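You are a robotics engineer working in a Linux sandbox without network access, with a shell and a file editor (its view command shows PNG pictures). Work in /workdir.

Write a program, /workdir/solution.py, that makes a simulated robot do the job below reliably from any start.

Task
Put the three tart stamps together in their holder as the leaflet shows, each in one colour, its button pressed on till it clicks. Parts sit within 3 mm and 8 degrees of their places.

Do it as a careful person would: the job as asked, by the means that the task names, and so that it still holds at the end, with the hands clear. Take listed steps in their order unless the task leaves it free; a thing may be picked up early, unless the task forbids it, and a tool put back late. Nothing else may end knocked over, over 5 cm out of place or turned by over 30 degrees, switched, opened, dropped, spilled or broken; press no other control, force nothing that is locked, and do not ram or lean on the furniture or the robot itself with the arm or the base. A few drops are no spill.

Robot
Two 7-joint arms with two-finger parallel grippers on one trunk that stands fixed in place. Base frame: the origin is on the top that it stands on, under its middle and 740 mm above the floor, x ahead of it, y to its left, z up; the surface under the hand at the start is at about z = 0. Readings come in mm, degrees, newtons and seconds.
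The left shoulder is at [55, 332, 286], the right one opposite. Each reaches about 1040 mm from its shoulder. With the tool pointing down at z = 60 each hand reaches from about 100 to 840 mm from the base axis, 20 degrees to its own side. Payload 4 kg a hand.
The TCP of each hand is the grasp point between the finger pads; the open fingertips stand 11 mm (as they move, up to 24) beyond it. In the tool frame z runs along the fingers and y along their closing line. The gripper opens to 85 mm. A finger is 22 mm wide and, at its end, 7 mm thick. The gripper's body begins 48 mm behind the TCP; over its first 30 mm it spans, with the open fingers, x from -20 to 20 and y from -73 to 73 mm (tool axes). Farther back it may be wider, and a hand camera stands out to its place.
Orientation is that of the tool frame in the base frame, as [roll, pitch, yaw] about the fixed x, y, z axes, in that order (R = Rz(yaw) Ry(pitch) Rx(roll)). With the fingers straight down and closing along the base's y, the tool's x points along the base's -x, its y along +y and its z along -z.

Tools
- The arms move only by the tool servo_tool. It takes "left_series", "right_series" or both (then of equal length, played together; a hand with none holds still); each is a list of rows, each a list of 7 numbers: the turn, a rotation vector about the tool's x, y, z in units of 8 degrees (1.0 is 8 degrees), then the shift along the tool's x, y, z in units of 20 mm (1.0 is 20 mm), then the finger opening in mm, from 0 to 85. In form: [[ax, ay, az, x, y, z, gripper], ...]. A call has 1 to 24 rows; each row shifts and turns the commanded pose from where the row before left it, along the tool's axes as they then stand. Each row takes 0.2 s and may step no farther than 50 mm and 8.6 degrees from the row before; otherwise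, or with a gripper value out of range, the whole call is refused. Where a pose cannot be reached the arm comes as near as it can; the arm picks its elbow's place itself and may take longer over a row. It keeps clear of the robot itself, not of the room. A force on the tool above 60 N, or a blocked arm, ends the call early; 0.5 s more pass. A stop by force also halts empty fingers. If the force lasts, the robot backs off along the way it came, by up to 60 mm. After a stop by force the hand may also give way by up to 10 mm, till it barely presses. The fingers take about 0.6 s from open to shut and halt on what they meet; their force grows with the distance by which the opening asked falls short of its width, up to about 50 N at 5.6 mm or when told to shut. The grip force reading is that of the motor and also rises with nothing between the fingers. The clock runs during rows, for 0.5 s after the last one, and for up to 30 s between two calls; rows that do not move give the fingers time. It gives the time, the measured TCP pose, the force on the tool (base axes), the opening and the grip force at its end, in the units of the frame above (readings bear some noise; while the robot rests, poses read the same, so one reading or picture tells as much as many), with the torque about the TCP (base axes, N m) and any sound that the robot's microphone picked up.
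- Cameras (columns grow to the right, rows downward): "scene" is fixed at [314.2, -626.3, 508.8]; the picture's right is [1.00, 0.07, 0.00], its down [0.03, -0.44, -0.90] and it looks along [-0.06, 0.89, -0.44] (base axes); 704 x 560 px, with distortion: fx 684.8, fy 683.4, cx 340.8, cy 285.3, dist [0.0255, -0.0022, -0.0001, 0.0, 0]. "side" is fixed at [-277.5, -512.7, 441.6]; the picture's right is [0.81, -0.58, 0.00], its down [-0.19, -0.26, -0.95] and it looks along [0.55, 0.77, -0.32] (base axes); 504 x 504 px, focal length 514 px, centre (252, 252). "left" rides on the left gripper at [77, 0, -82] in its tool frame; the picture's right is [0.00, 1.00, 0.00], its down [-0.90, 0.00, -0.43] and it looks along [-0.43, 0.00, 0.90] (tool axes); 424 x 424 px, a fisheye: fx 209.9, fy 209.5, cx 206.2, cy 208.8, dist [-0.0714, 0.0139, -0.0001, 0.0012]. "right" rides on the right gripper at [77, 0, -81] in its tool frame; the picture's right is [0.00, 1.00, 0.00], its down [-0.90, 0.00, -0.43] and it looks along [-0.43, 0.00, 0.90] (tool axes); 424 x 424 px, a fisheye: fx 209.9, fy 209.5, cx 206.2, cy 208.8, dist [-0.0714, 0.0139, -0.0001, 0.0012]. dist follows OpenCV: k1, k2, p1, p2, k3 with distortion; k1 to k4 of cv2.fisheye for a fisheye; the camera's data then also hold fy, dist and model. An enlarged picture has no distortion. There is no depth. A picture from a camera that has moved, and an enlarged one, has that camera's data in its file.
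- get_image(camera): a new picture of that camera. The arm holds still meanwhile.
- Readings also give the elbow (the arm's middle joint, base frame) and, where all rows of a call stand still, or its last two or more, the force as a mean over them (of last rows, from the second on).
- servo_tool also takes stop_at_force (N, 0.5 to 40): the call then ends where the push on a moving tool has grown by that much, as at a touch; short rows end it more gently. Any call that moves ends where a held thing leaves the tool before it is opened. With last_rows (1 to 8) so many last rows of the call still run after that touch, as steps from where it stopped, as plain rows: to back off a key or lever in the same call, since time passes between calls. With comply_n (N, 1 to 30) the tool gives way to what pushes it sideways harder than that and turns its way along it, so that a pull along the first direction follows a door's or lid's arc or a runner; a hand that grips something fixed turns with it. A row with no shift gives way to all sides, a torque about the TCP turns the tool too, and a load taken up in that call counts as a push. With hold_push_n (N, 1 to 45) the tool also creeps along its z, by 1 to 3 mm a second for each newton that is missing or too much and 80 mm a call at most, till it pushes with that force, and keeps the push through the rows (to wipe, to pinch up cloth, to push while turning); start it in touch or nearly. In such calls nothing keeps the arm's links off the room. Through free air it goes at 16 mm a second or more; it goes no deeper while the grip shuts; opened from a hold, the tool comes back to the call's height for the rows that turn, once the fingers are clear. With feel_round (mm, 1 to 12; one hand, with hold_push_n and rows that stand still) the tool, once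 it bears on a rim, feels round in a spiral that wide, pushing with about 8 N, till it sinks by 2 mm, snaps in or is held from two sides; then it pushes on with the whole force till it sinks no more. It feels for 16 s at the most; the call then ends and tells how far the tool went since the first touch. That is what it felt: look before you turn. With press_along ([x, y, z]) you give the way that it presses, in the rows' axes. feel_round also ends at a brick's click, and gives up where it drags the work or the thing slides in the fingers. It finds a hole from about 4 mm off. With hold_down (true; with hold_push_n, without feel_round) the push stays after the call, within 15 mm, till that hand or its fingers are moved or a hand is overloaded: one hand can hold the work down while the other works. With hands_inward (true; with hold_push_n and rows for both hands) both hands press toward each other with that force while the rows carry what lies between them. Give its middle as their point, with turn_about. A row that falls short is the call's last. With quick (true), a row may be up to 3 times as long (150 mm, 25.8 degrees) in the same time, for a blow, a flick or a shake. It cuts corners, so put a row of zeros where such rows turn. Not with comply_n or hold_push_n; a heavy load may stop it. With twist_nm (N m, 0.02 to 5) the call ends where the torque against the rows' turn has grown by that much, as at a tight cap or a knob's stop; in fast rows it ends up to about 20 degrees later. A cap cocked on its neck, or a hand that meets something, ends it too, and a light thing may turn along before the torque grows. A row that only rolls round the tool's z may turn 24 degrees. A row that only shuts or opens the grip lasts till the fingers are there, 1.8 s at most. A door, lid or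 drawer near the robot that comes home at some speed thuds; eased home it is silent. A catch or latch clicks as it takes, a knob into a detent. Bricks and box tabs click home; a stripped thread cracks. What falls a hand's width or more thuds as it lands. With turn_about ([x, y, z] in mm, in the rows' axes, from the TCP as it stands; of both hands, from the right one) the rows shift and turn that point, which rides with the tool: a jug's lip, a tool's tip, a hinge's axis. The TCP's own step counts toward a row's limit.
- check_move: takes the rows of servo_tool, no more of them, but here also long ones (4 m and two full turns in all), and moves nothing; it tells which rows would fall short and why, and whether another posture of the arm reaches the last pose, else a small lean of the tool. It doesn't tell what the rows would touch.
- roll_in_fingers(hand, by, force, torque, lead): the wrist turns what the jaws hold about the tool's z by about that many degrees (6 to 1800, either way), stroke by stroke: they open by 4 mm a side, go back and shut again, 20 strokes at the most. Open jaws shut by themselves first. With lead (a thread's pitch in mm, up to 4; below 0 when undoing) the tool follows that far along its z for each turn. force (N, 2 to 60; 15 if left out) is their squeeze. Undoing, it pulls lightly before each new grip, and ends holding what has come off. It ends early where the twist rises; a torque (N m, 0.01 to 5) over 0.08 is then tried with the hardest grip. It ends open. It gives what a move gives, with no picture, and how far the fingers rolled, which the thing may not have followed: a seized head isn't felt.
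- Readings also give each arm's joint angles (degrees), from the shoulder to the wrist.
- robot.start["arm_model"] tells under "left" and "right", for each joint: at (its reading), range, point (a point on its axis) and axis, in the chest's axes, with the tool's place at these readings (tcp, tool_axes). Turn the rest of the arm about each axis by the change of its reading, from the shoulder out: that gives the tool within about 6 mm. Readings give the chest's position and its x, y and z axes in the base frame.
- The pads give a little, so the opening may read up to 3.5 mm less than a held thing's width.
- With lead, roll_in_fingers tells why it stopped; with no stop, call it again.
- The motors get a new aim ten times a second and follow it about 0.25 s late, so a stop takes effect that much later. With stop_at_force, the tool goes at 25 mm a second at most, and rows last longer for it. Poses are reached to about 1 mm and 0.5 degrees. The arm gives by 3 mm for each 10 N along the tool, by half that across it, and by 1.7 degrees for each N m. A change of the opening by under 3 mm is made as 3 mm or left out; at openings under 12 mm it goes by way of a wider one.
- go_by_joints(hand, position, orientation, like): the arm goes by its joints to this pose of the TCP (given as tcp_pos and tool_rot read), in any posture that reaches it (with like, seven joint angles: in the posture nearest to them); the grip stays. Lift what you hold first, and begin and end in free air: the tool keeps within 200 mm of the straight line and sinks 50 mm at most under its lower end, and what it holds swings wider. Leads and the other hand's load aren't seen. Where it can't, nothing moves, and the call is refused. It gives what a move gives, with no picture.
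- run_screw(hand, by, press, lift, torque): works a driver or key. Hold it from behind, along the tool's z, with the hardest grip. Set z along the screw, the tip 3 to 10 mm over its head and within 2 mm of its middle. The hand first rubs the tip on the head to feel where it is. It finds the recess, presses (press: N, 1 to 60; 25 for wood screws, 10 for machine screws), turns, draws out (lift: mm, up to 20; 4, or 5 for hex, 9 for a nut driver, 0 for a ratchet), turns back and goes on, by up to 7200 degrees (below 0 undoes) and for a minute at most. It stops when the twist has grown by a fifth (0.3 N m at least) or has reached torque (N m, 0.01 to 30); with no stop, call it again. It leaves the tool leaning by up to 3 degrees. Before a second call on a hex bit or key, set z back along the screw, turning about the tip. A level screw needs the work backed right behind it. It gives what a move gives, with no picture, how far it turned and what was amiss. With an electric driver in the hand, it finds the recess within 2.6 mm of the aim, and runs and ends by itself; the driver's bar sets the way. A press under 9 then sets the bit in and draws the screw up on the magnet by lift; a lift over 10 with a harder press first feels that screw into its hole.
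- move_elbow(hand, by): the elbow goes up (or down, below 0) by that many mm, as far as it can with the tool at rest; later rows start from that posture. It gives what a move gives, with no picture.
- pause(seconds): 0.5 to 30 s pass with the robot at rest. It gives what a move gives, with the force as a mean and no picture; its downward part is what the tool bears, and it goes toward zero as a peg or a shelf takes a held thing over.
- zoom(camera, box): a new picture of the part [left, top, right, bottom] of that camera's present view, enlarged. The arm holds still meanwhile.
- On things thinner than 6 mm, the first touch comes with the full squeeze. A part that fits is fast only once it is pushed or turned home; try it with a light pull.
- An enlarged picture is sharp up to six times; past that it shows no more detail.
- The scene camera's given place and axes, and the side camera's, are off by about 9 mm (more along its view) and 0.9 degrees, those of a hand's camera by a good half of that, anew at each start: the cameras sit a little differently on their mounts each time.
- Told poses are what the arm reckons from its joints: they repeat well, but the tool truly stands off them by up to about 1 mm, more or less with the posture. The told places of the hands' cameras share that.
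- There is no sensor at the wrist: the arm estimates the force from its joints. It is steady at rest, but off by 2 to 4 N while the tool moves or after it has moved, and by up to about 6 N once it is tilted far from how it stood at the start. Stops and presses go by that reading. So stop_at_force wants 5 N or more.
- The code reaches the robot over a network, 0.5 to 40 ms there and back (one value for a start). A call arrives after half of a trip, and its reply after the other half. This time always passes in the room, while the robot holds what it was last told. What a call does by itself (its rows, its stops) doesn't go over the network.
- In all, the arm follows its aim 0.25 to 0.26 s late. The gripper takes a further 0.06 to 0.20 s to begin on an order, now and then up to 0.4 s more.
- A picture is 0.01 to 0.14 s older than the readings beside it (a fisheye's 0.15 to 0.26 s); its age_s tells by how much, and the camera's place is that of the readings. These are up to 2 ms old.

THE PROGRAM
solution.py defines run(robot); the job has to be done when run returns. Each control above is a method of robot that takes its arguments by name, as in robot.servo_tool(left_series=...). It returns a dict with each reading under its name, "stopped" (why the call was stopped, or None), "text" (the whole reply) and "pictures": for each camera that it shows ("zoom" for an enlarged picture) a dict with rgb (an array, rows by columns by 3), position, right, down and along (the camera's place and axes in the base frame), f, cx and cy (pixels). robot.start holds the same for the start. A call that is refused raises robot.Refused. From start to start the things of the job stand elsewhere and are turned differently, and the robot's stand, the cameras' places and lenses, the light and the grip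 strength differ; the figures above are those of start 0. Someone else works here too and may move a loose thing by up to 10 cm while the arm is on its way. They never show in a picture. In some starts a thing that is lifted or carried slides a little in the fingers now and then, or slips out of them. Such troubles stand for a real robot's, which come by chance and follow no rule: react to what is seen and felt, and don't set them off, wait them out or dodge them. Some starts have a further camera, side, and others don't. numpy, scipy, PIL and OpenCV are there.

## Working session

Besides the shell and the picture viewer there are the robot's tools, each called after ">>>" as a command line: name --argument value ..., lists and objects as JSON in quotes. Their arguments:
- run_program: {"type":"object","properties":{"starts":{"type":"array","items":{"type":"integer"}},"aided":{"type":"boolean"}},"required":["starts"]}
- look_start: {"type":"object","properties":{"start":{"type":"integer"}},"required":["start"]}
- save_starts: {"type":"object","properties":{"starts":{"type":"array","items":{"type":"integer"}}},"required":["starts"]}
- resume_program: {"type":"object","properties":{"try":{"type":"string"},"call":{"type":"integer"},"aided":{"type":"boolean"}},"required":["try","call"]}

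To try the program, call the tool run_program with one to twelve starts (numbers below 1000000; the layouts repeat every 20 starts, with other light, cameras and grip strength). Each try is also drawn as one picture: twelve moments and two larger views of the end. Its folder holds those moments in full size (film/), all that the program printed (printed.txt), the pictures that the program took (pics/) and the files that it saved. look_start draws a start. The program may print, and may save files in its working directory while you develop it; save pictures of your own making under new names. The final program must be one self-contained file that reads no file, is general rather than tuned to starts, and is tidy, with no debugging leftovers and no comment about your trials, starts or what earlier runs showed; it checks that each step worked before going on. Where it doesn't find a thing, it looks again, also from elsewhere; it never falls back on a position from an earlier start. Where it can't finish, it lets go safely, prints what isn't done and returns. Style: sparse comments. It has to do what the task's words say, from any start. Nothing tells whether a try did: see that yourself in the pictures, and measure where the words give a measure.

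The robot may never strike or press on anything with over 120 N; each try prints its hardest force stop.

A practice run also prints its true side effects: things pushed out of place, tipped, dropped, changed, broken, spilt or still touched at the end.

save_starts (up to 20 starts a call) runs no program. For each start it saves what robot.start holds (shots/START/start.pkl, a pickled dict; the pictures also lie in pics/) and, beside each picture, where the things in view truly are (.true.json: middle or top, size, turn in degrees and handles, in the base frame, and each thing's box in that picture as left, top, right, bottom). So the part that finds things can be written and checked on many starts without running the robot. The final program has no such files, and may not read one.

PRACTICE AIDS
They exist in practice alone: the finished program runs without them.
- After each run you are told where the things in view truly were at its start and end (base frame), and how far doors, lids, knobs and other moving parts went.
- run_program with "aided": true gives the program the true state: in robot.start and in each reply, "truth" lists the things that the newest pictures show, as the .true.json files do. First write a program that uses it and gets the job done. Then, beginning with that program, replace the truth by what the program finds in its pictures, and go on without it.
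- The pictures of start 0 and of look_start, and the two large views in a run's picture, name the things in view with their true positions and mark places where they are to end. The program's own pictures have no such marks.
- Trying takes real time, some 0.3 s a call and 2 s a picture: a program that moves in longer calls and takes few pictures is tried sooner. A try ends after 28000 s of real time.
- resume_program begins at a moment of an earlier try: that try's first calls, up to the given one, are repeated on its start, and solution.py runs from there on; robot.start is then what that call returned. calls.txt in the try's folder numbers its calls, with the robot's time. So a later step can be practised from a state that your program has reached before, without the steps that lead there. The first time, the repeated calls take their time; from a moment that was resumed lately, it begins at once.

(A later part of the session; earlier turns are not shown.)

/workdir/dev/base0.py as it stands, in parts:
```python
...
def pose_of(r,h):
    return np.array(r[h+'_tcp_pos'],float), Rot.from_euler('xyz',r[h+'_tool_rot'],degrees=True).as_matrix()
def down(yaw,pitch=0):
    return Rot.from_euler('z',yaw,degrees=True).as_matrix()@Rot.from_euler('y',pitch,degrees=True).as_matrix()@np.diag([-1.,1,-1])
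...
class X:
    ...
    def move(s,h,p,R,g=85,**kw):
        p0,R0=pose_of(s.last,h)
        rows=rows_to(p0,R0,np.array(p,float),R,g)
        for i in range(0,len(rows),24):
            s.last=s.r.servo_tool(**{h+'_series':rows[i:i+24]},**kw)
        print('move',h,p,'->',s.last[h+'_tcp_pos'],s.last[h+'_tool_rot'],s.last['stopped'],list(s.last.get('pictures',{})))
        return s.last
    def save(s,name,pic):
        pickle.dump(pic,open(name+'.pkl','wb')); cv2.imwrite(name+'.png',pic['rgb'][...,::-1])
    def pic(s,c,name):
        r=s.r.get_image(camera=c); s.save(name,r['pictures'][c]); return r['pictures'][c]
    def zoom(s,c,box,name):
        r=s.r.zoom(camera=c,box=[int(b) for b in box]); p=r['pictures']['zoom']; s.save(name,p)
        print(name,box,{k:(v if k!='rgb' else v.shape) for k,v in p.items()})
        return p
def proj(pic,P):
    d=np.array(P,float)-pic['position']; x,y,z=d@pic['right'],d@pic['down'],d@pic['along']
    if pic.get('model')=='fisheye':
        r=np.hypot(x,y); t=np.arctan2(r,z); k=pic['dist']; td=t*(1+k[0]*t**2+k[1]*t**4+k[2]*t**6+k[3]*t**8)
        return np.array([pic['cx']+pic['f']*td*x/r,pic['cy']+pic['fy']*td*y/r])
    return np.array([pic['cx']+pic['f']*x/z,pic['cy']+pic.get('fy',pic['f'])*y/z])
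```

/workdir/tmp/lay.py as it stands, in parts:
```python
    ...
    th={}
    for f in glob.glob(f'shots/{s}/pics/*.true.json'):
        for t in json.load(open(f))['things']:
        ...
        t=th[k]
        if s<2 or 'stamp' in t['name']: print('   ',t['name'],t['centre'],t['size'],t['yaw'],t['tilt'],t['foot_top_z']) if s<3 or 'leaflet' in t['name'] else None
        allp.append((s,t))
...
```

```bash
cd /workdir; ls -R runs | head -90; head -c 5000 runs/002_start0/printed.txt; cat runs/002_start0/calls.txt
```

```text
runs:
002_start0

runs/002_start0:
calls.txt
film
film.png
gsh.pkl
gsh.png
hold.pkl
hold.png
leaf.pkl
leaf.png
leaf0.pkl
leaf0.png
leaf1.pkl
leaf1.png
leaf2.pkl
leaf2.png
leaf3.pkl
leaf3.png
leaf4.pkl
leaf4.png
leaf5.pkl
leaf5.png
leafall.pkl
leafall.png
obu.pkl
obu.png
opl.pkl
opl.png
osh.pkl
osh.png
pics
printed.txt
solution.py
spr.pkl
spr.png
ypl.pkl
ypl.png
ysh.pkl
ysh.png

runs/002_start0/film:
00_0s.png
01_0s.png
02_0s.png
03_0s.png
04_0s.png
05_0s.png
06_2s.png
07_2s.png
08_2s.png
09_2s.png
10_2s.png
11_2s.png

runs/002_start0/pics:
000_left.json
000_left.png
000_right.json
000_right.png
000_scene.json
000_scene.png
000_side.json
000_side.png
002_right.json
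002_right.png
003_zoom.json
003_zoom.png
004_zoom.json
004_zoom.png
005_zoom.json
005_zoom.png
006_zoom.json
006_zoom.png
007_zoom.json
007_zoom.png
008_zoom.json
008_zoom.png
009_zoom.json
009_zoom.png
010_zoom.json
010_zoom.png
011_zoom.json
011_zoom.png
012_zoom.json
012_zoom.png
013_zoom.json
013_zoom.png
['Refused', 'start']
move right [380, 87, 300] -> [379.9, 86.9, 299.4] [-179.7, 30.0, -180.0] None []
time: 1.5
left_tcp_pos: [218.0, 306.6, 320.7]
left_tool_rot: [-180.0, 0.0, -180.0]
left_contact_force: [0.0, 0.0, 0.0]
left_wrist_torque: [0.0, 0.0, 0.0]
left_width: 85.1
left_gripper_force: 0.1
left_joint angles: [-72.0, -34.5, -35.2, 119.0, -19.1, 90.4, -138.3]
left_elbow: [-20.8, 101.8, 629.7]
right_tcp_pos: [379.9, 86.9, 299.4]
right_tool_rot: [-179.7, 30.0, -180.0]
right_contact_force: [-0.3, -0.1, 2.8]
right_wrist_torque: [0.06, 0.1, 0.03]
right_width: 85.1
right_gripper_force: 0.1
right_joint angles: [71.4, 21.6, 4.5, 88.8, 30.0, 61.2, 99.8]
right_elbow: [114.0, -184.9, 677.1]
right joints allow a turn about the tool's z of: [320.0, -80.0]
chest position: [0.1, 0.0, 285.9]
chest axes: [[1.0, 0.0, 0.0], [0.0, 1.0, 0.0], [0.0, 0.0, 1.0]]
dict_keys(['stopped', 'text', 'time', 'left_tcp_pos', 'left_tool_rot', 'left_contact_force', 'left_wrist_torque', 'left_width', 'left_gripper_force', 'left_joint angles', 'left_elbow', 'right_tcp_pos', 'right_tool_rot', 'right_contact_force', 'right_wrist_torque', 'right_width', 'right_gripper_force', 'right_joint angles', 'right_elbow', "right joints allow a turn about the tool's z of", 'chest position', 'chest axes', 'truth', 'pictures'])
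leaf0 [80, 80, 180, 180] {'position': array([272.4,  87.1, 331.3]), 'right': array([ 0.002 ,  1.    , -0.0031]), 'down': array([0.566 , 0.0014, 0.8245]), 'along': array([ 0.8245, -0.0034, -0.5659]), 'f': 551.8, 'cx': 491.7, 'cy': 500.9, 'age_s': 0.161, 'rgb': (424, 424, 3)}
leaf1 [160, 80, 260, 180] {'position': array([272.3,  87.1, 331.3]), 'right': array([ 0.0018,  1.    , -0.003 ]), 'down': array([0.5659, 0.0015, 0.8245]), 'along': array([ 0.8245, -0.0032, -0.5659]), 'f': 685.1, 'cx': 195.7, 'cy': 518.6, 'age_s': 0.177, 'rgb': (424, 424, 3)}
leaf2 [240, 80, 340, 180] {'position': array([272.3,  87.1, 331.3]), 'right': array([ 0.0017,  1.    , -0.003 ]), 'down': array([0.5659, 0.0015, 0.8245]), 'along': array([ 0.8245, -0.0031, -0.5659]), 'f': 525.1, 'cx': -86.3, 'cy': 494.8, 'age_s': 0.17, 'rgb': (424, 424, 3)}
leaf3 [80, 150, 180, 250] {'position': array([272.3,  87.1, 331.3]), 'right': array([ 0.0017,  1.    , -0.0029]), 'down': array([0.5659, 0.0015, 0.8245]), 'along': array([ 0.8245, -0.0031, -0.5659]), 'f': 691.0, 'cx': 510.7, 'cy': 249.1, 'age_s': 0.177, 'rgb': (424, 424, 3)}
leaf4 [160, 150, 260, 250] {'position': array([272.3,  87. , 331.3]), 'right': array([ 0.0017,  1.    , -0.0029]), 'down': array([0.5659, 0.0015, 0.8245]), 'along': array([ 0.8245, -0.0031, -0.5659]), 'f': 839.6, 'cx': 194.9, 'cy': 251.0, 'age_s': 0.16, 'rgb': (424, 424, 3)}
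leaf5 [240, 150, 340, 250] {'position': array([272.3,  87. , 331.3]), 'right': array([ 0.0017,  1.    , -0.0029]), 'down': array([0.5659, 0.0015, 0.8245]), 'along': array([ 0.8245, -0.003 , -0.5659]), 'f': 661.8, 'cx': -107.9, 'cy': 248.9, 'age_s': 0.177, 'rgb': (424, 424, 3)}
leafall [60, 40, 360, 340] {'position': array([272.3,  87. , 331.3]), 'right': array([ 0.0017,  1.    , -0.0028]), 'down': array([0.5659, 0.0014, 0.8245]), 'along': array([ 0.8245, -0.003 , -0.5659]), 'f': 98.9, 'cx': 211.8, 'cy': 211.8, 'age_s': 0.16, 'rgb': (424, 424, 3)}
ypl [np.float64(265.29175139545754), np.float64(234.0654958691482), np.float64(381.29175139545754), np.float64(350.0654958691482)] {'position': array([ 314.2, -626.3,  508.8]), 'right': array([0.9978, 0.0659, 0.    ]), 'down': array([ 0.0293, -0.4437, -0.8957]), 'along': array([-0.059 ,  0.8937, -0.4447]), 'f': 3318.1, 'cx': 438.1, 'cy': 249.1, 'age_s': 0.03, 'rgb': (563, 704, 3)}
gsh [np.float64(333.0179660971779), np.float64(408.3213880436107), np.float64(449.0179660971779), np.float64(524.3213880436107)] {'position': array([ 314.2, -626.3,  508.8]), 'right': array([0.9978, 0.0659, 0.    ]), 'down': array([ 0.0293, -0.4437, -0.8957]), 'along': array([-0.059 ,  0.8937, -0.4447]), 'f': 3332.2, 'cx': 107.9, 'cy': -597.5, 'age_s': 0.033, 'rgb': (563, 704, 3)}
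osh [np.float64(405.82363751612587), np.float64(441.04846607527855), np.float64(521.8236375161259), np.float64(557.0484660752786)] {'position': array([ 314.2, -626.3,  508.8]), 'right': array([0.9978, 0.0659, 0.    ]), 'down': array([ 0.0293, -0.4437, -0.8957]), 'along': array([-0.059 ,  0.8937, -0.4447]), 'f': 3334.6, 'cx': -241.1, 'cy': -757.5, 'age_s': 0.046, 'rgb': (563, 704, 3)}
ysh [np.float64(185.6974886439246), np.float64(338.1391585519169), np.float64(301.6974886439246), np.float64(454.1391585519169)] {'position': array([ 314.2, -626.3,  508.8]), 'right': array([0.9978, 0.0659, 0.    ]), 'down': array([ 0.0293, -0.4437, -0.8957]), 'along': array([-0.059 ,  0.8937, -0.4447]), 'f': 3325.1, 'cx': 825.9, 'cy': -256.3, 'age_s': 0.039, 'rgb': (563, 704, 3)}
spr [np.float64(130.70769912740394), np.float64(335.62950731823605), np.float64(246.70769912740394), np.float64(451.62950731823605)] {'position': array([ 314.2, -626.3,  508.8]), 'right': array([0.9978, 0.0659, 0.    ]), 'down': a1 1.5 s servo_tool
2 1.6 s get_image
3 1.6 s zoom
4 1.7 s zoom
5 1.7 s zoom
6 1.8 s zoom
7 1.8 s zoom
8 1.9 s zoom
9 1.9 s zoom
10 2.0 s zoom
11 2.0 s zoom
12 2.1 s zoom
13 2.2 s zoom
14 2.3 s zoom
15 2.3 s zoom
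16 2.4 s zoom
17 2.5 s zoom
```

```bash
cd /workdir; cat > dev/mont.py <<'E'
import sys,cv2,numpy as np
def mont(ims,cols,out,scale=1):
    ims=[cv2.imread(i) if isinstance(i,str) else i for i in ims]
    h=max(i.shape[0] for i in ims);w=max(i.shape[1] for i in ims)
    ims=[cv2.copyMakeBorder(i,0,h-i.shape[0]+2,0,w-i.shape[1]+2,0) for i in ims]
    while len(ims)%cols: ims.append(ims[0]*0)
    m=np.vstack([np.hstack(ims[i:i+cols]) for i in range(0,len(ims),cols)])
    if scale!=1: m=cv2.resize(m,None,fx=scale,fy=scale,interpolation=cv2.INTER_AREA if scale<1 else cv2.INTER_CUBIC)
    cv2.imwrite(out,m)
if __name__=='__main__':
    mont(sys.argv[4:],int(sys.argv[2]),sys.argv[1],float(sys.argv[3]))
E
cd runs/002_start0; python3 ../../dev/mont.py ../../tmp/a.png 4 1 leaf0.png leaf1.png leaf2.png leaf.png leaf3.png leaf4.png leaf5.png leafall.png;  python3 ../../dev/mont.py ../../tmp/b.png 3 1 ypl.png gsh.png osh.png ysh.png obu.png hold.png
```

```text
(no output)
```

View /workdir/tmp/a.png

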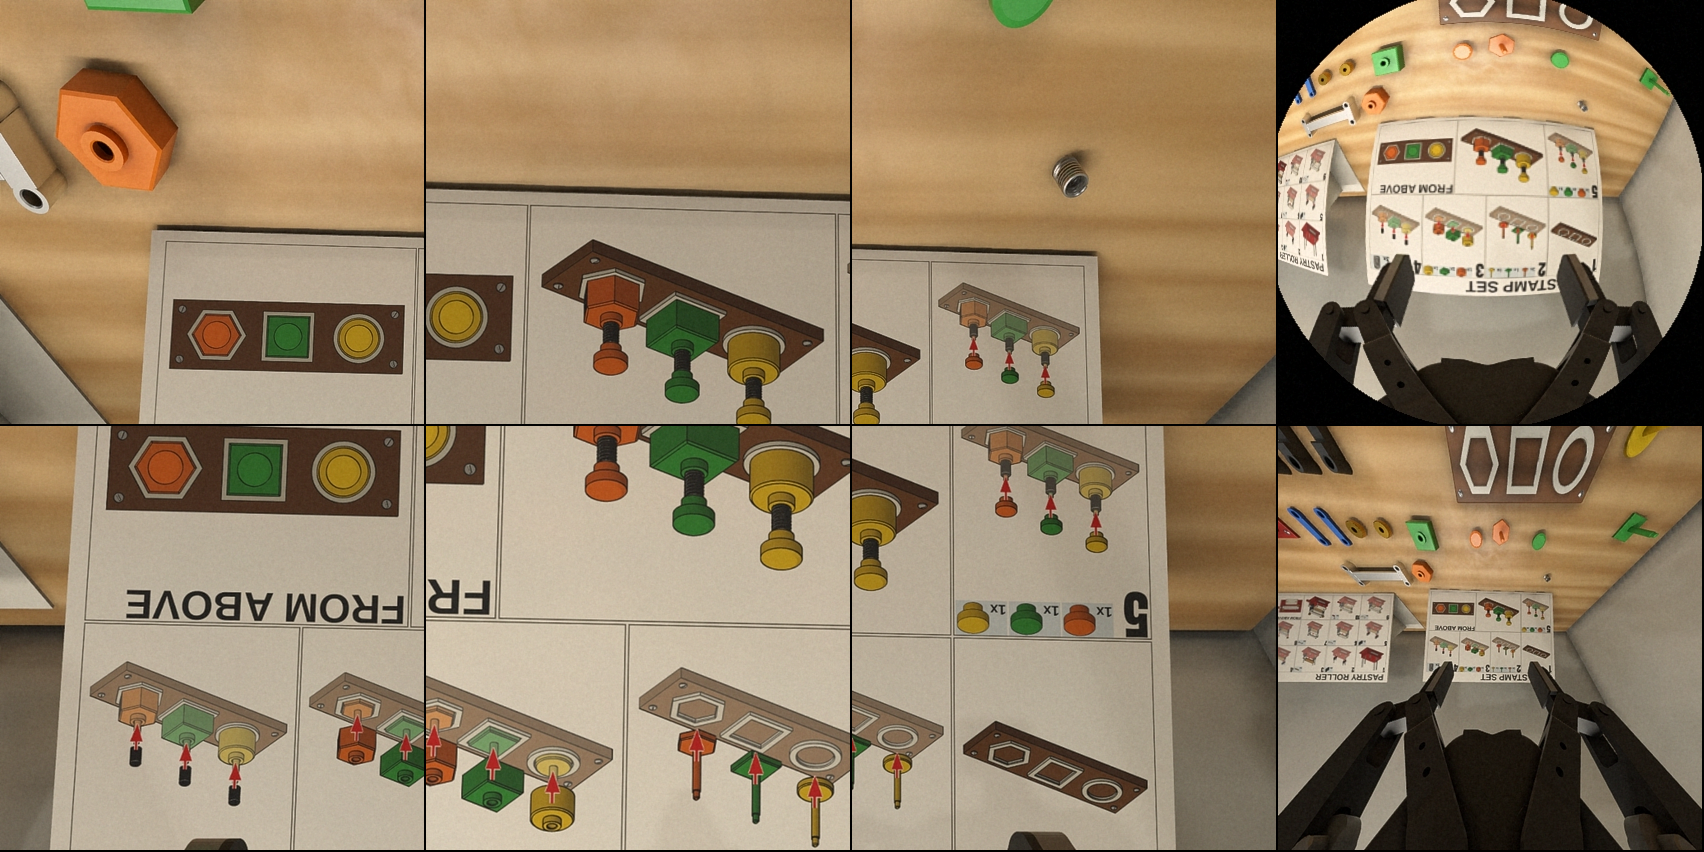

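View /workdir/tmp/b.png

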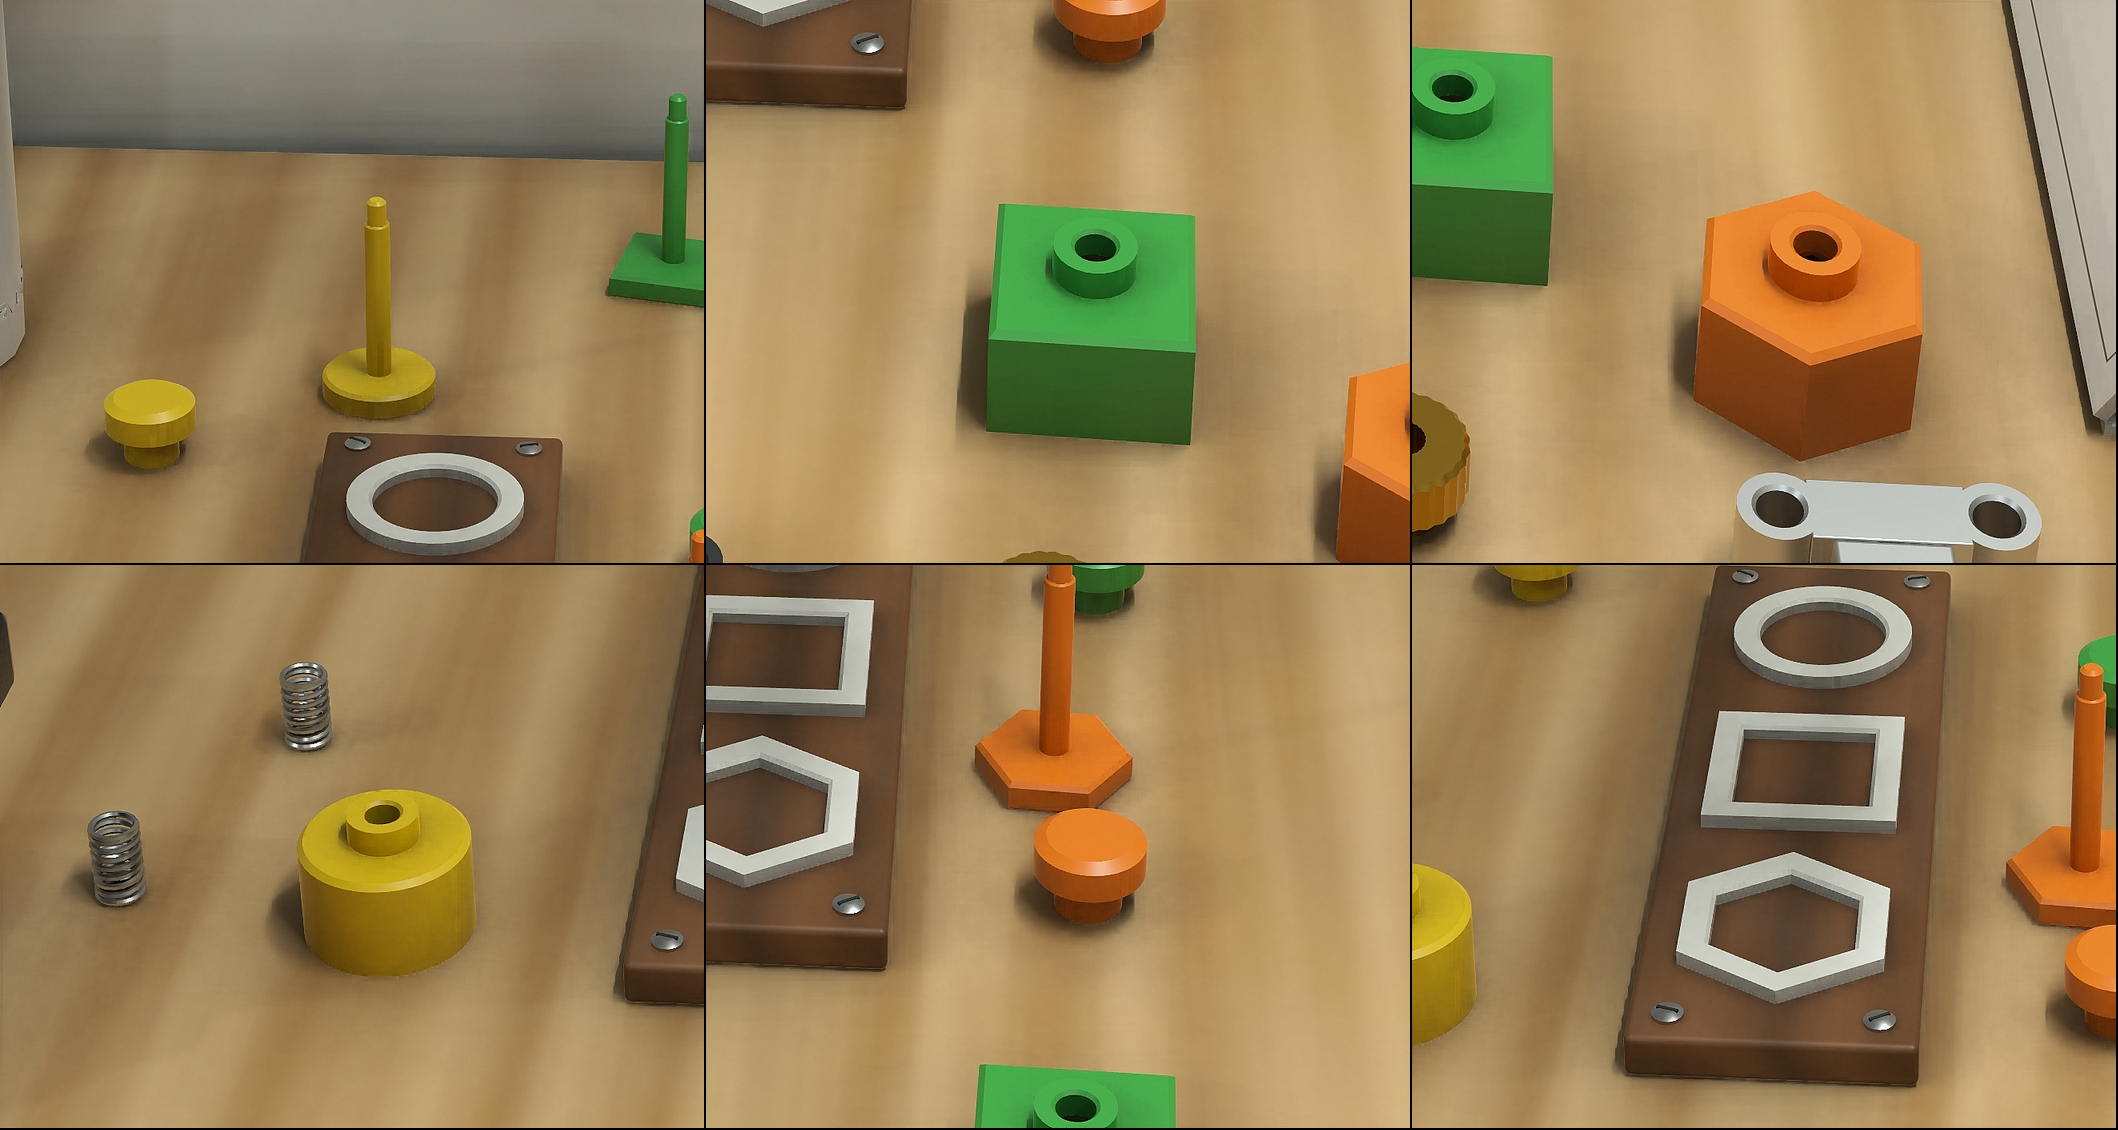

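View /workdir/runs/002_start0/film.png

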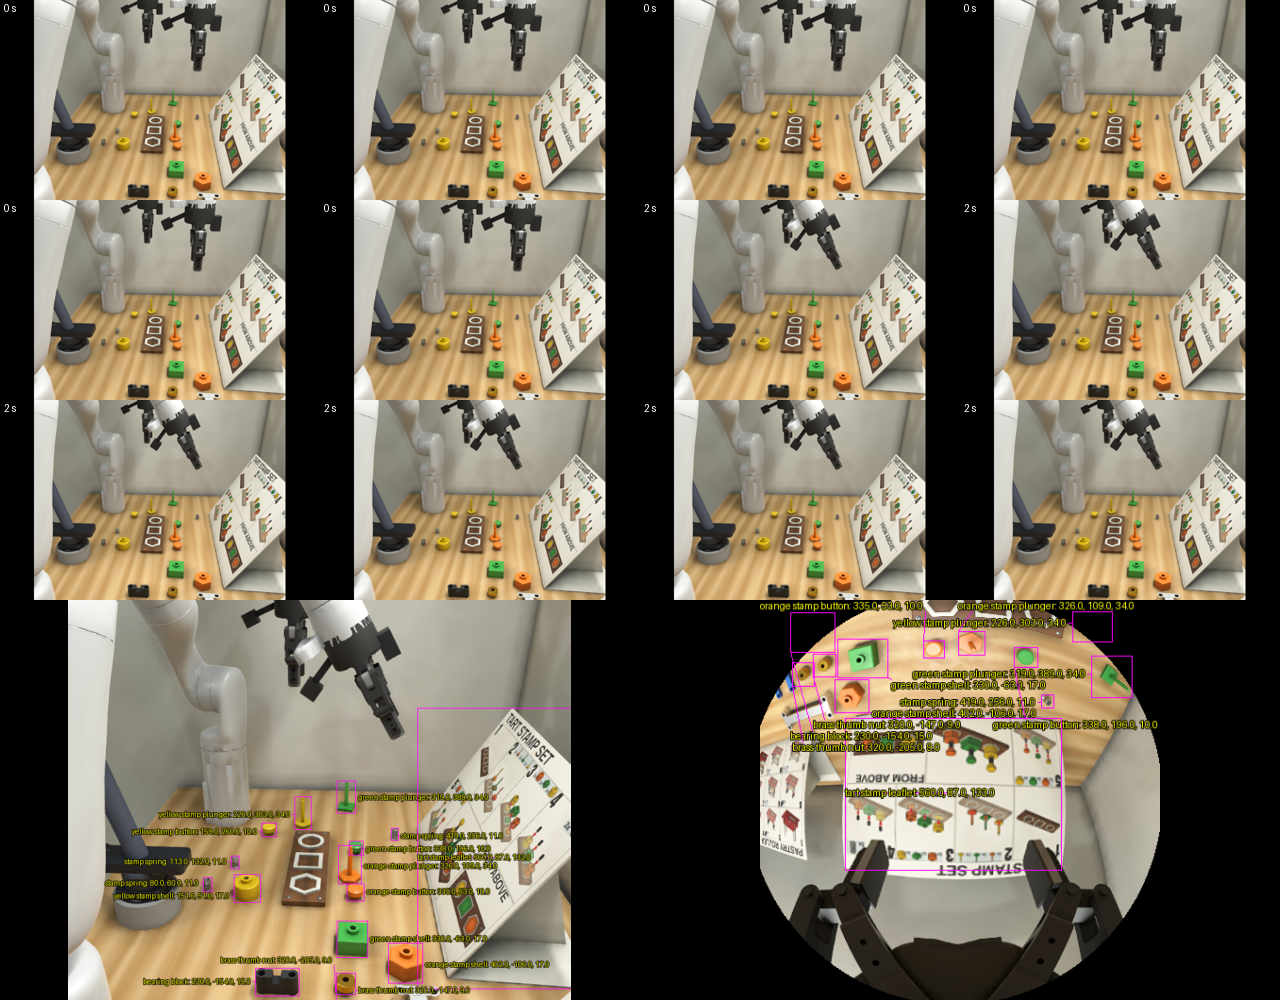

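```bash
cd /workdir; cat >> dev/base0.py <<'E'
def ray(pic,u,v):
    x,y=(u-pic['cx'])/pic['f'],(v-pic['cy'])/pic.get('fy',pic['f'])
    if pic.get('model')=='fisheye':
        td=np.hypot(x,y); t=td; k=pic['dist']
        for _ in range(8): t=td/(1+k[0]*t**2+k[1]*t**4+k[2]*t**6+k[3]*t**8)
        d=np.array([np.sin(t)*x/td,np.sin(t)*y/td,np.cos(t)])
    else: d=np.array([x,y,1.])
    return d[0]*pic['right']+d[1]*pic['down']+d[2]*pic['along']
def onplane(pic,u,v,z):
    d=ray(pic,u,v); return pic['position']+d*(z-pic['position'][2])/d[2]
E
python3 - <<'E'
import sys; sys.path.insert(0,'dev')
from base0 import *
import json,glob
p=pickle.load(open('runs/002_start0/hold.pkl','rb'))
for uv in [(410,68),(388,205),(370,358)]: print(onplane(p,*uv,16))
p=pickle.load(open('runs/002_start0/ypl.pkl','rb'))
print(onplane(p,378,392,0),onplane(p,350,152,0))
sz=set()
for f in glob.glob('shots/*/pics/*.true.json'):
    for t in json.load(open(f))['things']: sz.add((t['name'],tuple(t['size']),tuple(t['foot_top_z']),t['tilt']))
for s in sorted(sz): print(s)
for s in range(20):
    th={}
    for f in glob.glob(f'shots/{s}/pics/*.true.json'):
        for t in json.load(open(f))['things']:
            if 'stamp' in t['name'] and 'leaf' not in t['name']: th[(t['name'],tuple(t['centre']))]=t
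    P=np.array([k[1][:2] for k in th]); N=[k[0].replace('stamp ','') for k in th]
    D=np.linalg.norm(P[:,None]-P[None],axis=2)+np.eye(len(P))*1e3
    i,j=np.unravel_index(D.argmin(),D.shape)
    out=[]
    for n,p in zip(N,P):
        dl,dr,dm=np.hypot(*(p-[60,330])),np.hypot(*(p-[60,-330])),np.hypot(*p)
        if (dl<260 and dr>620) or dm<135 or dl<170: out.append(f'{n}{p.astype(int).tolist()} L{dl:.0f} R{dr:.0f} M{dm:.0f}')
    print(s,len(P),'closest %.0f'%D.min(),N[i],N[j],out)
E
```

```text
[258.42967369 200.91217857  16.        ]
[257.3361518  128.49649607  16.        ]
[257.92271954  58.43745541  16.        ]
[234.3848296  293.22772093   0.        ] [ 2.09214886e+02  4.73923179e+02 -5.68434189e-14]
('bearing block', (15.0, 55.0, 30.0), (0.0, 30.0), 0)
('brass thumb nut', (26.0, 26.0, 18.0), (0.0, 18.0), 0)
('green stamp button', (27.0, 27.0, 20.0), (0.0, 21.0), 0)
('green stamp plunger', (36.0, 36.0, 69.0), (0.0, 69.0), 0)
('green stamp shell', (43.0, 43.0, 34.0), (0.0, 34.0), 0)
('orange stamp button', (27.0, 27.0, 20.0), (0.0, 21.0), 0)
('orange stamp plunger', (42.0, 36.0, 69.0), (0.0, 69.0), 0)
('orange stamp shell', (50.0, 43.0, 34.0), (0.0, 34.0), 0)
('roller bridge', (155.0, 55.0, 24.0), (0.0, 24.0), 0)
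('stamp spring', (14.0, 14.0, 22.0), (0.0, 22.0), 0)
('tart stamp leaflet', (420.0, 193.0, 265.0), (0.0, 265.0), 0)
('yellow stamp button', (27.0, 27.0, 20.0), (0.0, 21.0), 0)
('yellow stamp plunger', (35.0, 35.0, 69.0), (0.0, 69.0), 0)
('yellow stamp shell', (42.0, 42.0, 34.0), (0.0, 34.0), 0)
0 12 closest 57 orange plunger orange button ['yellow plunger[226, 303] L168 R654 M378', 'spring[80, 60] L271 R391 M100', 'yellow button[159, 260] L121 R598 M305']
1 12 closest 39 spring yellow button ['yellow plunger[282, 296] L225 R664 M409', 'spring[266, 370] L210 R730 M456', 'green plunger[188, 298] L132 R641 M352']
2 12 closest 50 spring green button ['yellow plunger[283, 379] L228 R743 M473']
3 12 closest 64 spring green shell ['yellow plunger[155, 231] L137 R569 M278']
4 12 closest 42 spring green button ['spring[249, 370] L193 R725 M446', 'green plunger[184, 371] L131 R712 M414', 'orange plunger[141, 194] L158 R530 M240']
5 12 closest 59 orange plunger green button ['green plunger[172, 213] L162 R554 M274']
6 12 closest 52 spring green shell ['green plunger[293, 444] L259 R808 M532', 'orange plunger[202, 244] L166 R591 M317']
7 12 closest 52 yellow plunger spring ['spring[158, 312] L100 R649 M350', 'green plunger[312, 314] L253 R692 M443', 'spring[161, 194] L169 R534 M252', 'orange button[117, -21] L356 R314 M119']
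8 12 closest 52 spring yellow button ['spring[260, 283] L205 R645 M384', 'orange plunger[136, 251] L110 R586 M285', 'green button[203, 306] L145 R652 M367']
9 12 closest 61 green plunger yellow button ['yellow shell[129, 198] L149 R532 M236']
10 12 closest 60 spring green button ['orange plunger[269, 261] L220 R627 M375', 'yellow button[168, 221] L153 R561 M278', 'orange button[86, -3] L334 R328 M86']
11 12 closest 54 spring orange plunger ['yellow plunger[266, 292] L209 R655 M395', 'orange shell[102, 49] L284 R381 M113', 'spring[214, 313] L155 R661 M379']
12 12 closest 76 spring spring ['yellow plunger[271, 348] L212 R710 M441', 'spring[93, 55] L277 R386 M108', 'green button[203, 251] L163 R598 M323']
13 12 closest 65 yellow shell spring ['green button[234, 310] L175 R663 M388']
14 12 closest 64 spring green shell ['yellow shell[210, 253] L169 R602 M329', 'green plunger[137, 218] L136 R553 M257', 'orange button[283, 439] L248 R801 M522']
15 12 closest 51 yellow plunger spring ['yellow plunger[84, 243] L90 R574 M257', 'spring[129, 218] L132 R552 M253', 'green plunger[265, 399] L216 R757 M479', 'spring[184, 435] L162 R775 M472', 'orange plunger[280, 316] L220 R682 M422', 'green button[-7, 246] L107 R580 M246']
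16 12 closest 54 spring spring ['green plunger[262, 301] L204 R663 M399', 'orange shell[94, -40] L372 R292 M102', 'green button[162, 231] L142 R570 M282']
17 12 closest 42 spring green button []
18 12 closest 72 spring yellow button ['yellow shell[153, 239] L130 R577 M284', 'spring[275, 323] L215 R687 M424', 'green plunger[151, 339] L91 R675 M371']
19 12 closest 51 spring orange button ['yellow button[91, 69] L263 R400 M114']
```

```bash
cd /workdir; cat >> dev/base0.py <<'E'
CAM=np.array([77,0,-81.5]); ALONG=np.array([-0.4300,0,0.9028])
def look_pose(P,yaw,pitch,dist,off=0):
    R=down(yaw,pitch)
    a=Rot.from_euler('y',-off,degrees=True).apply(ALONG)
    return np.array(P,float)-R@(CAM+a*dist),R
def zoom_at(x,h,P,rad,name):
    p,R=pose_of(x.last,h)
    c=x.r.start['pictures'][h]; p0,R0=pose_of(x.r.start,h)
    pic=dict(c); pic['position']=p+R@R0.T@(c['position']-p0)
    for k in('right','down','along'): pic[k]=R@R0.T@c[k]
    u,v=proj(pic,P); w=max(210*rad/np.linalg.norm(pic['position']-P),30)
    r=x.r.zoom(camera=h,box=[int(max(0,u-w)),int(max(0,v-w)),int(min(424,u+w)),int(min(424,v+w))]); q=r['pictures']['zoom']
    q['tcp']=pose_of(r,h); q['width']=r[h+'_width']; q['joints']=r[h+'_joint angles']; q['hand']=h; x.save(name,q)
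    return q
E
cat dev/base0.py > solution.py; cat >> solution.py <<'E'
def run(robot):
    x=X(robot)
    H=np.array([252,137,14.])
    # environment
    x.move('left',[300,380,300],down(0,0))
    x.move('right',[330,0,300],down(0,0))
    x.move('right',[330,0,300],down(0,45)); x.pic('right','env0')
    x.move('right',[330,0,300],down(-60,-30)); x.pic('right','env1')
    x.move('right',[330,0,300],down(0,0))
    i=0
    for yaw,pitch,d in [(0,10,300),(60,0,260),(120,0,260),(60,0,200),(0,0,260),(-60,0,260)]:
        p,R=look_pose(H,yaw,pitch,d)
        x.move('right',p,R); x.last=robot.pause(seconds=0.5)
        print(x.last['right_joint angles'])
        zoom_at(x,'right',H,115,f'H{i}')
        for k in(-1,0,1):
            if d<=260 and i in(2,3,4): zoom_at(x,'right',H+[0,70*k,0],45,f'H{i}_{k+1}')
        i+=1
    for n,P,rad,yaws in [('opl',[326,109,34],48,[0,70]),('obu',[335,53,10],25,[70,0]),('gsh',[330,-63,17],40,[0,70]),('osh',[402,-106,17],40,[70,0]),('ysh',[151,51,17],40,[90,160]),('spr',[113,132,11],20,[160,90])]:
        for j,yaw in enumerate(yaws):
            q,R=pose_of(x.last,'right')
            x.move('right',[q[0],q[1],150],R)
            x.move('right',[P[0],P[1],150],down(yaw))
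            x.move('right',[P[0],P[1],110 if n=='opl' else 70],down(yaw)); x.last=robot.pause(seconds=0.5)
            zoom_at(x,'right',np.array(P,float),rad,f'{n}{j}')
    x.move('right',[113,132,250],down(90))
    x.move('right',[330,0,250],down(0))
    for g in (85,43,27,14,8,0):
        x.last=robot.servo_tool(right_series=[[0,0,0,0,0,0,g]]*3)
        p,R=pose_of(x.last,'right'); print(g,p,x.last['right_width'],x.last['right_gripper_force'],x.last['time'])
        zoom_at(x,'right',p+R[:,2]*10,55,f'fing{g}')
        sp=robot.start['pictures']['scene']; u,v=proj(sp,p+[0,0,60]); x.zoom('scene',[u-130,max(0,v-110),u+130,v+110],f'sf{g}')
E
```

```text
(no output)
```

>>> run_program --starts '[0]'

```text
start 0: the program crashed; ended at 13 s after 10 calls; force stops 0; side effects: none; picture: runs/003_start0/film.png
truly, at the start (base frame, mm): yellow stamp plunger middle [226.0, 303.0, 34.0], turned -106.0 degrees; yellow stamp shell middle [151.0, 51.0, 17.0], turned 164.0 degrees; stamp spring middle [419.0, 256.0, 11.0], turned 87.0 degrees; green stamp plunger middle [319.0, 389.0, 34.0], turned 167.0 degrees; green stamp shell middle [330.0, -63.0, 17.0], turned -92.0 degrees; stamp spring middle [80.0, 60.0, 11.0], turned 15.0 degrees; orange stamp plunger middle [326.0, 109.0, 34.0], turned 176.0 degrees; orange stamp shell middle [402.0, -106.0, 17.0], turned -37.0 degrees; stamp spring middle [113.0, 132.0, 11.0], turned -28.0 degrees; yellow stamp button middle [159.0, 260.0, 10.0], turned 113.0 degrees; green stamp button middle [338.0, 196.0, 10.0], turned -6.0 degrees; orange stamp button middle [335.0, 53.0, 10.0], turned 125.0 degrees; tart stamp leaflet middle [560.0, 87.0, 133.0], turned -92.0 degrees; brass thumb nut middle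 [320.0, -147.0, 9.0], turned -90.0 degrees; bearing block middle [230.0, -154.0, 15.0], turned -90.0 degrees; brass thumb nut middle [320.0, -205.0, 9.0], turned -90.0 degrees
truly, at the end (base frame, mm): yellow stamp plunger middle [226.0, 303.0, 34.0], turned -106.0 degrees; yellow stamp shell middle [151.0, 51.0, 17.0], turned 164.0 degrees; stamp spring middle [419.0, 256.0, 11.0], turned 87.0 degrees; green stamp plunger middle [319.0, 389.0, 34.0], turned 167.0 degrees; green stamp shell middle [330.0, -63.0, 17.0], turned -92.0 degrees; stamp spring middle [80.0, 60.0, 11.0], turned 15.0 degrees; orange stamp plunger middle [326.0, 109.0, 34.0], turned 176.0 degrees; orange stamp shell middle [402.0, -106.0, 17.0], turned -37.0 degrees; stamp spring middle [113.0, 132.0, 11.0], turned -28.0 degrees; yellow stamp button middle [159.0, 260.0, 10.0], turned 113.0 degrees; green stamp button middle [338.0, 196.0, 10.0], turned -6.0 degrees; orange stamp button middle [335.0, 53.0, 10.0], turned 125.0 degrees; tart stamp leaflet middle [560.0, 87.0, 133.0], turned -92.0 degrees; bearing block middle [230.0, -154.0, 15.0], turned -90.0 degrees; brass thumb nut middle [320.0, -147.0, 9.0], turned -90.0 degrees; bearing block middle [230.0, -206.0, 15.0], turned -90.0 degrees
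move left [300, 380, 300] -> [300.3, 380.9, 300.3] [-179.8, -0.2, -179.9] None []
move right [330, 0, 300] -> [329.2, -0.1, 299.5] [179.8, 0.0, -180.0] None []
move right [330, 0, 300] -> [330.7, 0.3, 300.9] [-180.0, -44.8, 180.0] None []
move right [330, 0, 300] -> [330.3, -0.0, 299.4] [-179.7, 29.9, 120.1] None []
move right [330, 0, 300] -> [330.2, 0.3, 300.5] [-179.9, 0.1, -179.8] None []
move right [233.6685428  137.         209.49320519] -> [233.8, 136.8, 209.2] [-179.9, -10.3, 179.9] None []
[63.2, 33.4, -1.0, 79.8, -9.1, 71.6, 119.2]
Traceback (most recent call last):
  File "solution.py", line 78, in run
    zoom_at(x,'right',H,115,f'H{i}')
    ~~~~~~~^^^^^^^^^^^^^^^^^^^^^^^^^
  File "solution.py", line 62, in zoom_at
    q['tcp']=pose_of(r,h); q['width']=r[h+'_width']; q['joints']=r[h+'_joint angles']; q['hand']=h; x.save(name,q)
             ~~~~~~~^^^^^
  File "solution.py", line 5, in pose_of
    return np.array(r[h+'_tcp_pos'],float), Rot.from_euler('xyz',r[h+'_tool_rot'],degrees=True).as_matrix()
                    ~^^^^^^^^^^^^^^
KeyError: 'right_tcp_pos'
```

```bash
cd /workdir; sed -i "s/q\['tcp'\]=pose_of(r,h); q\['width'\]=r\[h+'_width'\]; q\['joints'\]=r\[h+'_joint angles'\]/r=x.last; q['tcp']=pose_of(r,h); q['width']=r[h+'_width']; q['joints']=r[h+'_joint angles']/" dev/base0.py solution.py
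```

```text
(no output)
```

>>> run_program --starts '[0]' --aided true

```text
start 0: the program ran to its end; ended at 101 s after 114 calls; force stops 0; side effects: none; picture: runs/004_start0/film.png
truly, at the start (base frame, mm): yellow stamp plunger middle [226.0, 303.0, 34.0], turned -106.0 degrees; yellow stamp shell middle [151.0, 51.0, 17.0], turned 164.0 degrees; stamp spring middle [419.0, 256.0, 11.0], turned 87.0 degrees; green stamp plunger middle [319.0, 389.0, 34.0], turned 167.0 degrees; green stamp shell middle [330.0, -63.0, 17.0], turned -92.0 degrees; stamp spring middle [80.0, 60.0, 11.0], turned 15.0 degrees; orange stamp plunger middle [326.0, 109.0, 34.0], turned 176.0 degrees; orange stamp shell middle [402.0, -106.0, 17.0], turned -37.0 degrees; stamp spring middle [113.0, 132.0, 11.0], turned -28.0 degrees; yellow stamp button middle [159.0, 260.0, 10.0], turned 113.0 degrees; green stamp button middle [338.0, 196.0, 10.0], turned -6.0 degrees; orange stamp button middle [335.0, 53.0, 10.0], turned 125.0 degrees; tart stamp leaflet middle [560.0, 87.0, 133.0], turned -92.0 degrees; brass thumb nut middle [320.0, -147.0, 9.0], turned -90.0 degrees; bearing block middle [230.0, -154.0, 15.0], turned -90.0 degrees; brass thumb nut middle [320.0, -205.0, 9.0], turned -90.0 degrees
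truly, at the end (base frame, mm): yellow stamp plunger middle [226.0, 303.0, 34.0], turned -106.0 degrees; yellow stamp shell middle [151.0, 51.0, 17.0], turned 164.0 degrees; stamp spring middle [419.0, 256.0, 11.0], turned 87.0 degrees; green stamp plunger middle [319.0, 389.0, 34.0], turned 167.0 degrees; green stamp shell middle [330.0, -63.0, 17.0], turned -92.0 degrees; stamp spring middle [80.0, 60.0, 11.0], turned 15.0 degrees; orange stamp plunger middle [326.0, 109.0, 34.0], turned 176.0 degrees; orange stamp shell middle [402.0, -106.0, 17.0], turned -37.0 degrees; stamp spring middle [113.0, 132.0, 11.0], turned -28.0 degrees; yellow stamp button middle [159.0, 260.0, 10.0], turned 113.0 degrees; green stamp button middle [338.0, 196.0, 10.0], turned -6.0 degrees; orange stamp button middle [335.0, 53.0, 10.0], turned 125.0 degrees; brass thumb nut middle [320.0, -147.0, 9.0], turned -90.0 degrees; tart stamp leaflet middle [560.0, 87.0, 133.0], turned -92.0 degrees; bearing block middle [230.0, -154.0, 15.0], turned -90.0 degrees; brass thumb nut middle [320.0, -205.0, 9.0], turned -90.0 degrees
 85.1 0.1 93.1
sf85 [np.float64(270.1907157020713), np.float64(71.02826185477926), np.float64(530.1907157020713), np.float64(291.02826185477926)] {'position': array([ 314.2, -626.3,  508.8]), 'right': array([0.9978, 0.0659, 0.    ]), 'down': array([ 0.0293, -0.4437, -0.8957]), 'along': array([-0.059 ,  0.8937, -0.4447]), 'f': 1754.3, 'cx': 200.7, 'cy': 548.5, 'age_s': 0.041, 'rgb': (563, 704, 3)}
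43 [329.1  -0.8 249.4] 43.2 0.1 94.8
sf43 [np.float64(270.1825490628583), np.float64(71.23187580962588), np.float64(530.1825490628582), np.float64(291.2318758096259)] {'position': array([ 314.2, -626.3,  508.8]), 'right': array([0.9978, 0.0659, 0.    ]), 'down': array([ 0.0293, -0.4437, -0.8957]), 'along': array([-0.059 ,  0.8937, -0.4447]), 'f': 1754.3, 'cx': 200.7, 'cy': 548.5, 'age_s': 0.032, 'rgb': (563, 704, 3)}
27 [329.1  -0.8 249.4] 27.1 0.1 96.4
sf27 [np.float64(270.1825490628583), np.float64(71.23187580962588), np.float64(530.1825490628582), np.float64(291.2318758096259)] {'position': array([ 314.2, -626.3,  508.8]), 'right': array([0.9978, 0.0659, 0.    ]), 'down': array([ 0.0293, -0.4437, -0.8957]), 'along': array([-0.059 ,  0.8937, -0.4447]), 'f': 1754.3, 'cx': 200.7, 'cy': 548.5, 'age_s': 0.035, 'rgb': (563, 704, 3)}
14 [329.1  -0.8 249.4] 14.0 0.1 97.9
sf14 [np.float64(270.1825490628583), np.float64(71.23187580962588), np.float64(530.1825490628582), np.float64(291.2318758096259)] {'position': array([ 314.2, -626.3,  508.8]), 'right': array([0.9978, 0.0659, 0.    ]), 'down': array([ 0.0293, -0.4437, -0.8957]), 'along': array([-0.059 ,  0.8937, -0.4447]), 'f': 1754.3, 'cx': 200.7, 'cy': 548.5, 'age_s': 0.04, 'rgb': (563, 704, 3)}
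8 [329.1  -0.8 249.4] 8.5 0.1 99.3
sf8 [np.float64(270.1825490628583), np.float64(71.23187580962588), np.float64(530.1825490628582), np.float64(291.2318758096259)] {'position': array([ 314.2, -626.3,  508.8]), 'right': array([0.9978, 0.0659, 0.    ]), 'down': array([ 0.0293, -0.4437, -0.8957]), 'along': array([-0.059 ,  0.8937, -0.4447]), 'f': 1754.3, 'cx': 200.7, 'cy': 548.5, 'age_s': 0.044, 'rgb': (563, 704, 3)}
0 [329.1  -0.8 249.4] 0.0 39.7 100.8
sf0 [np.float64(270.1825490628583), np.float64(71.23187580962588), np.float64(530.1825490628582), np.float64(291.2318758096259)] {'position': array([ 314.2, -626.3,  508.8]), 'right': array([0.9978, 0.0659, 0.    ]), 'down': array([ 0.0293, -0.4437, -0.8957]), 'along': array([-0.059 ,  0.8937, -0.4447]), 'f': 1754.3, 'cx': 200.7, 'cy': 548.5, 'age_s': 0.014, 'rgb': (563, 704, 3)}
```

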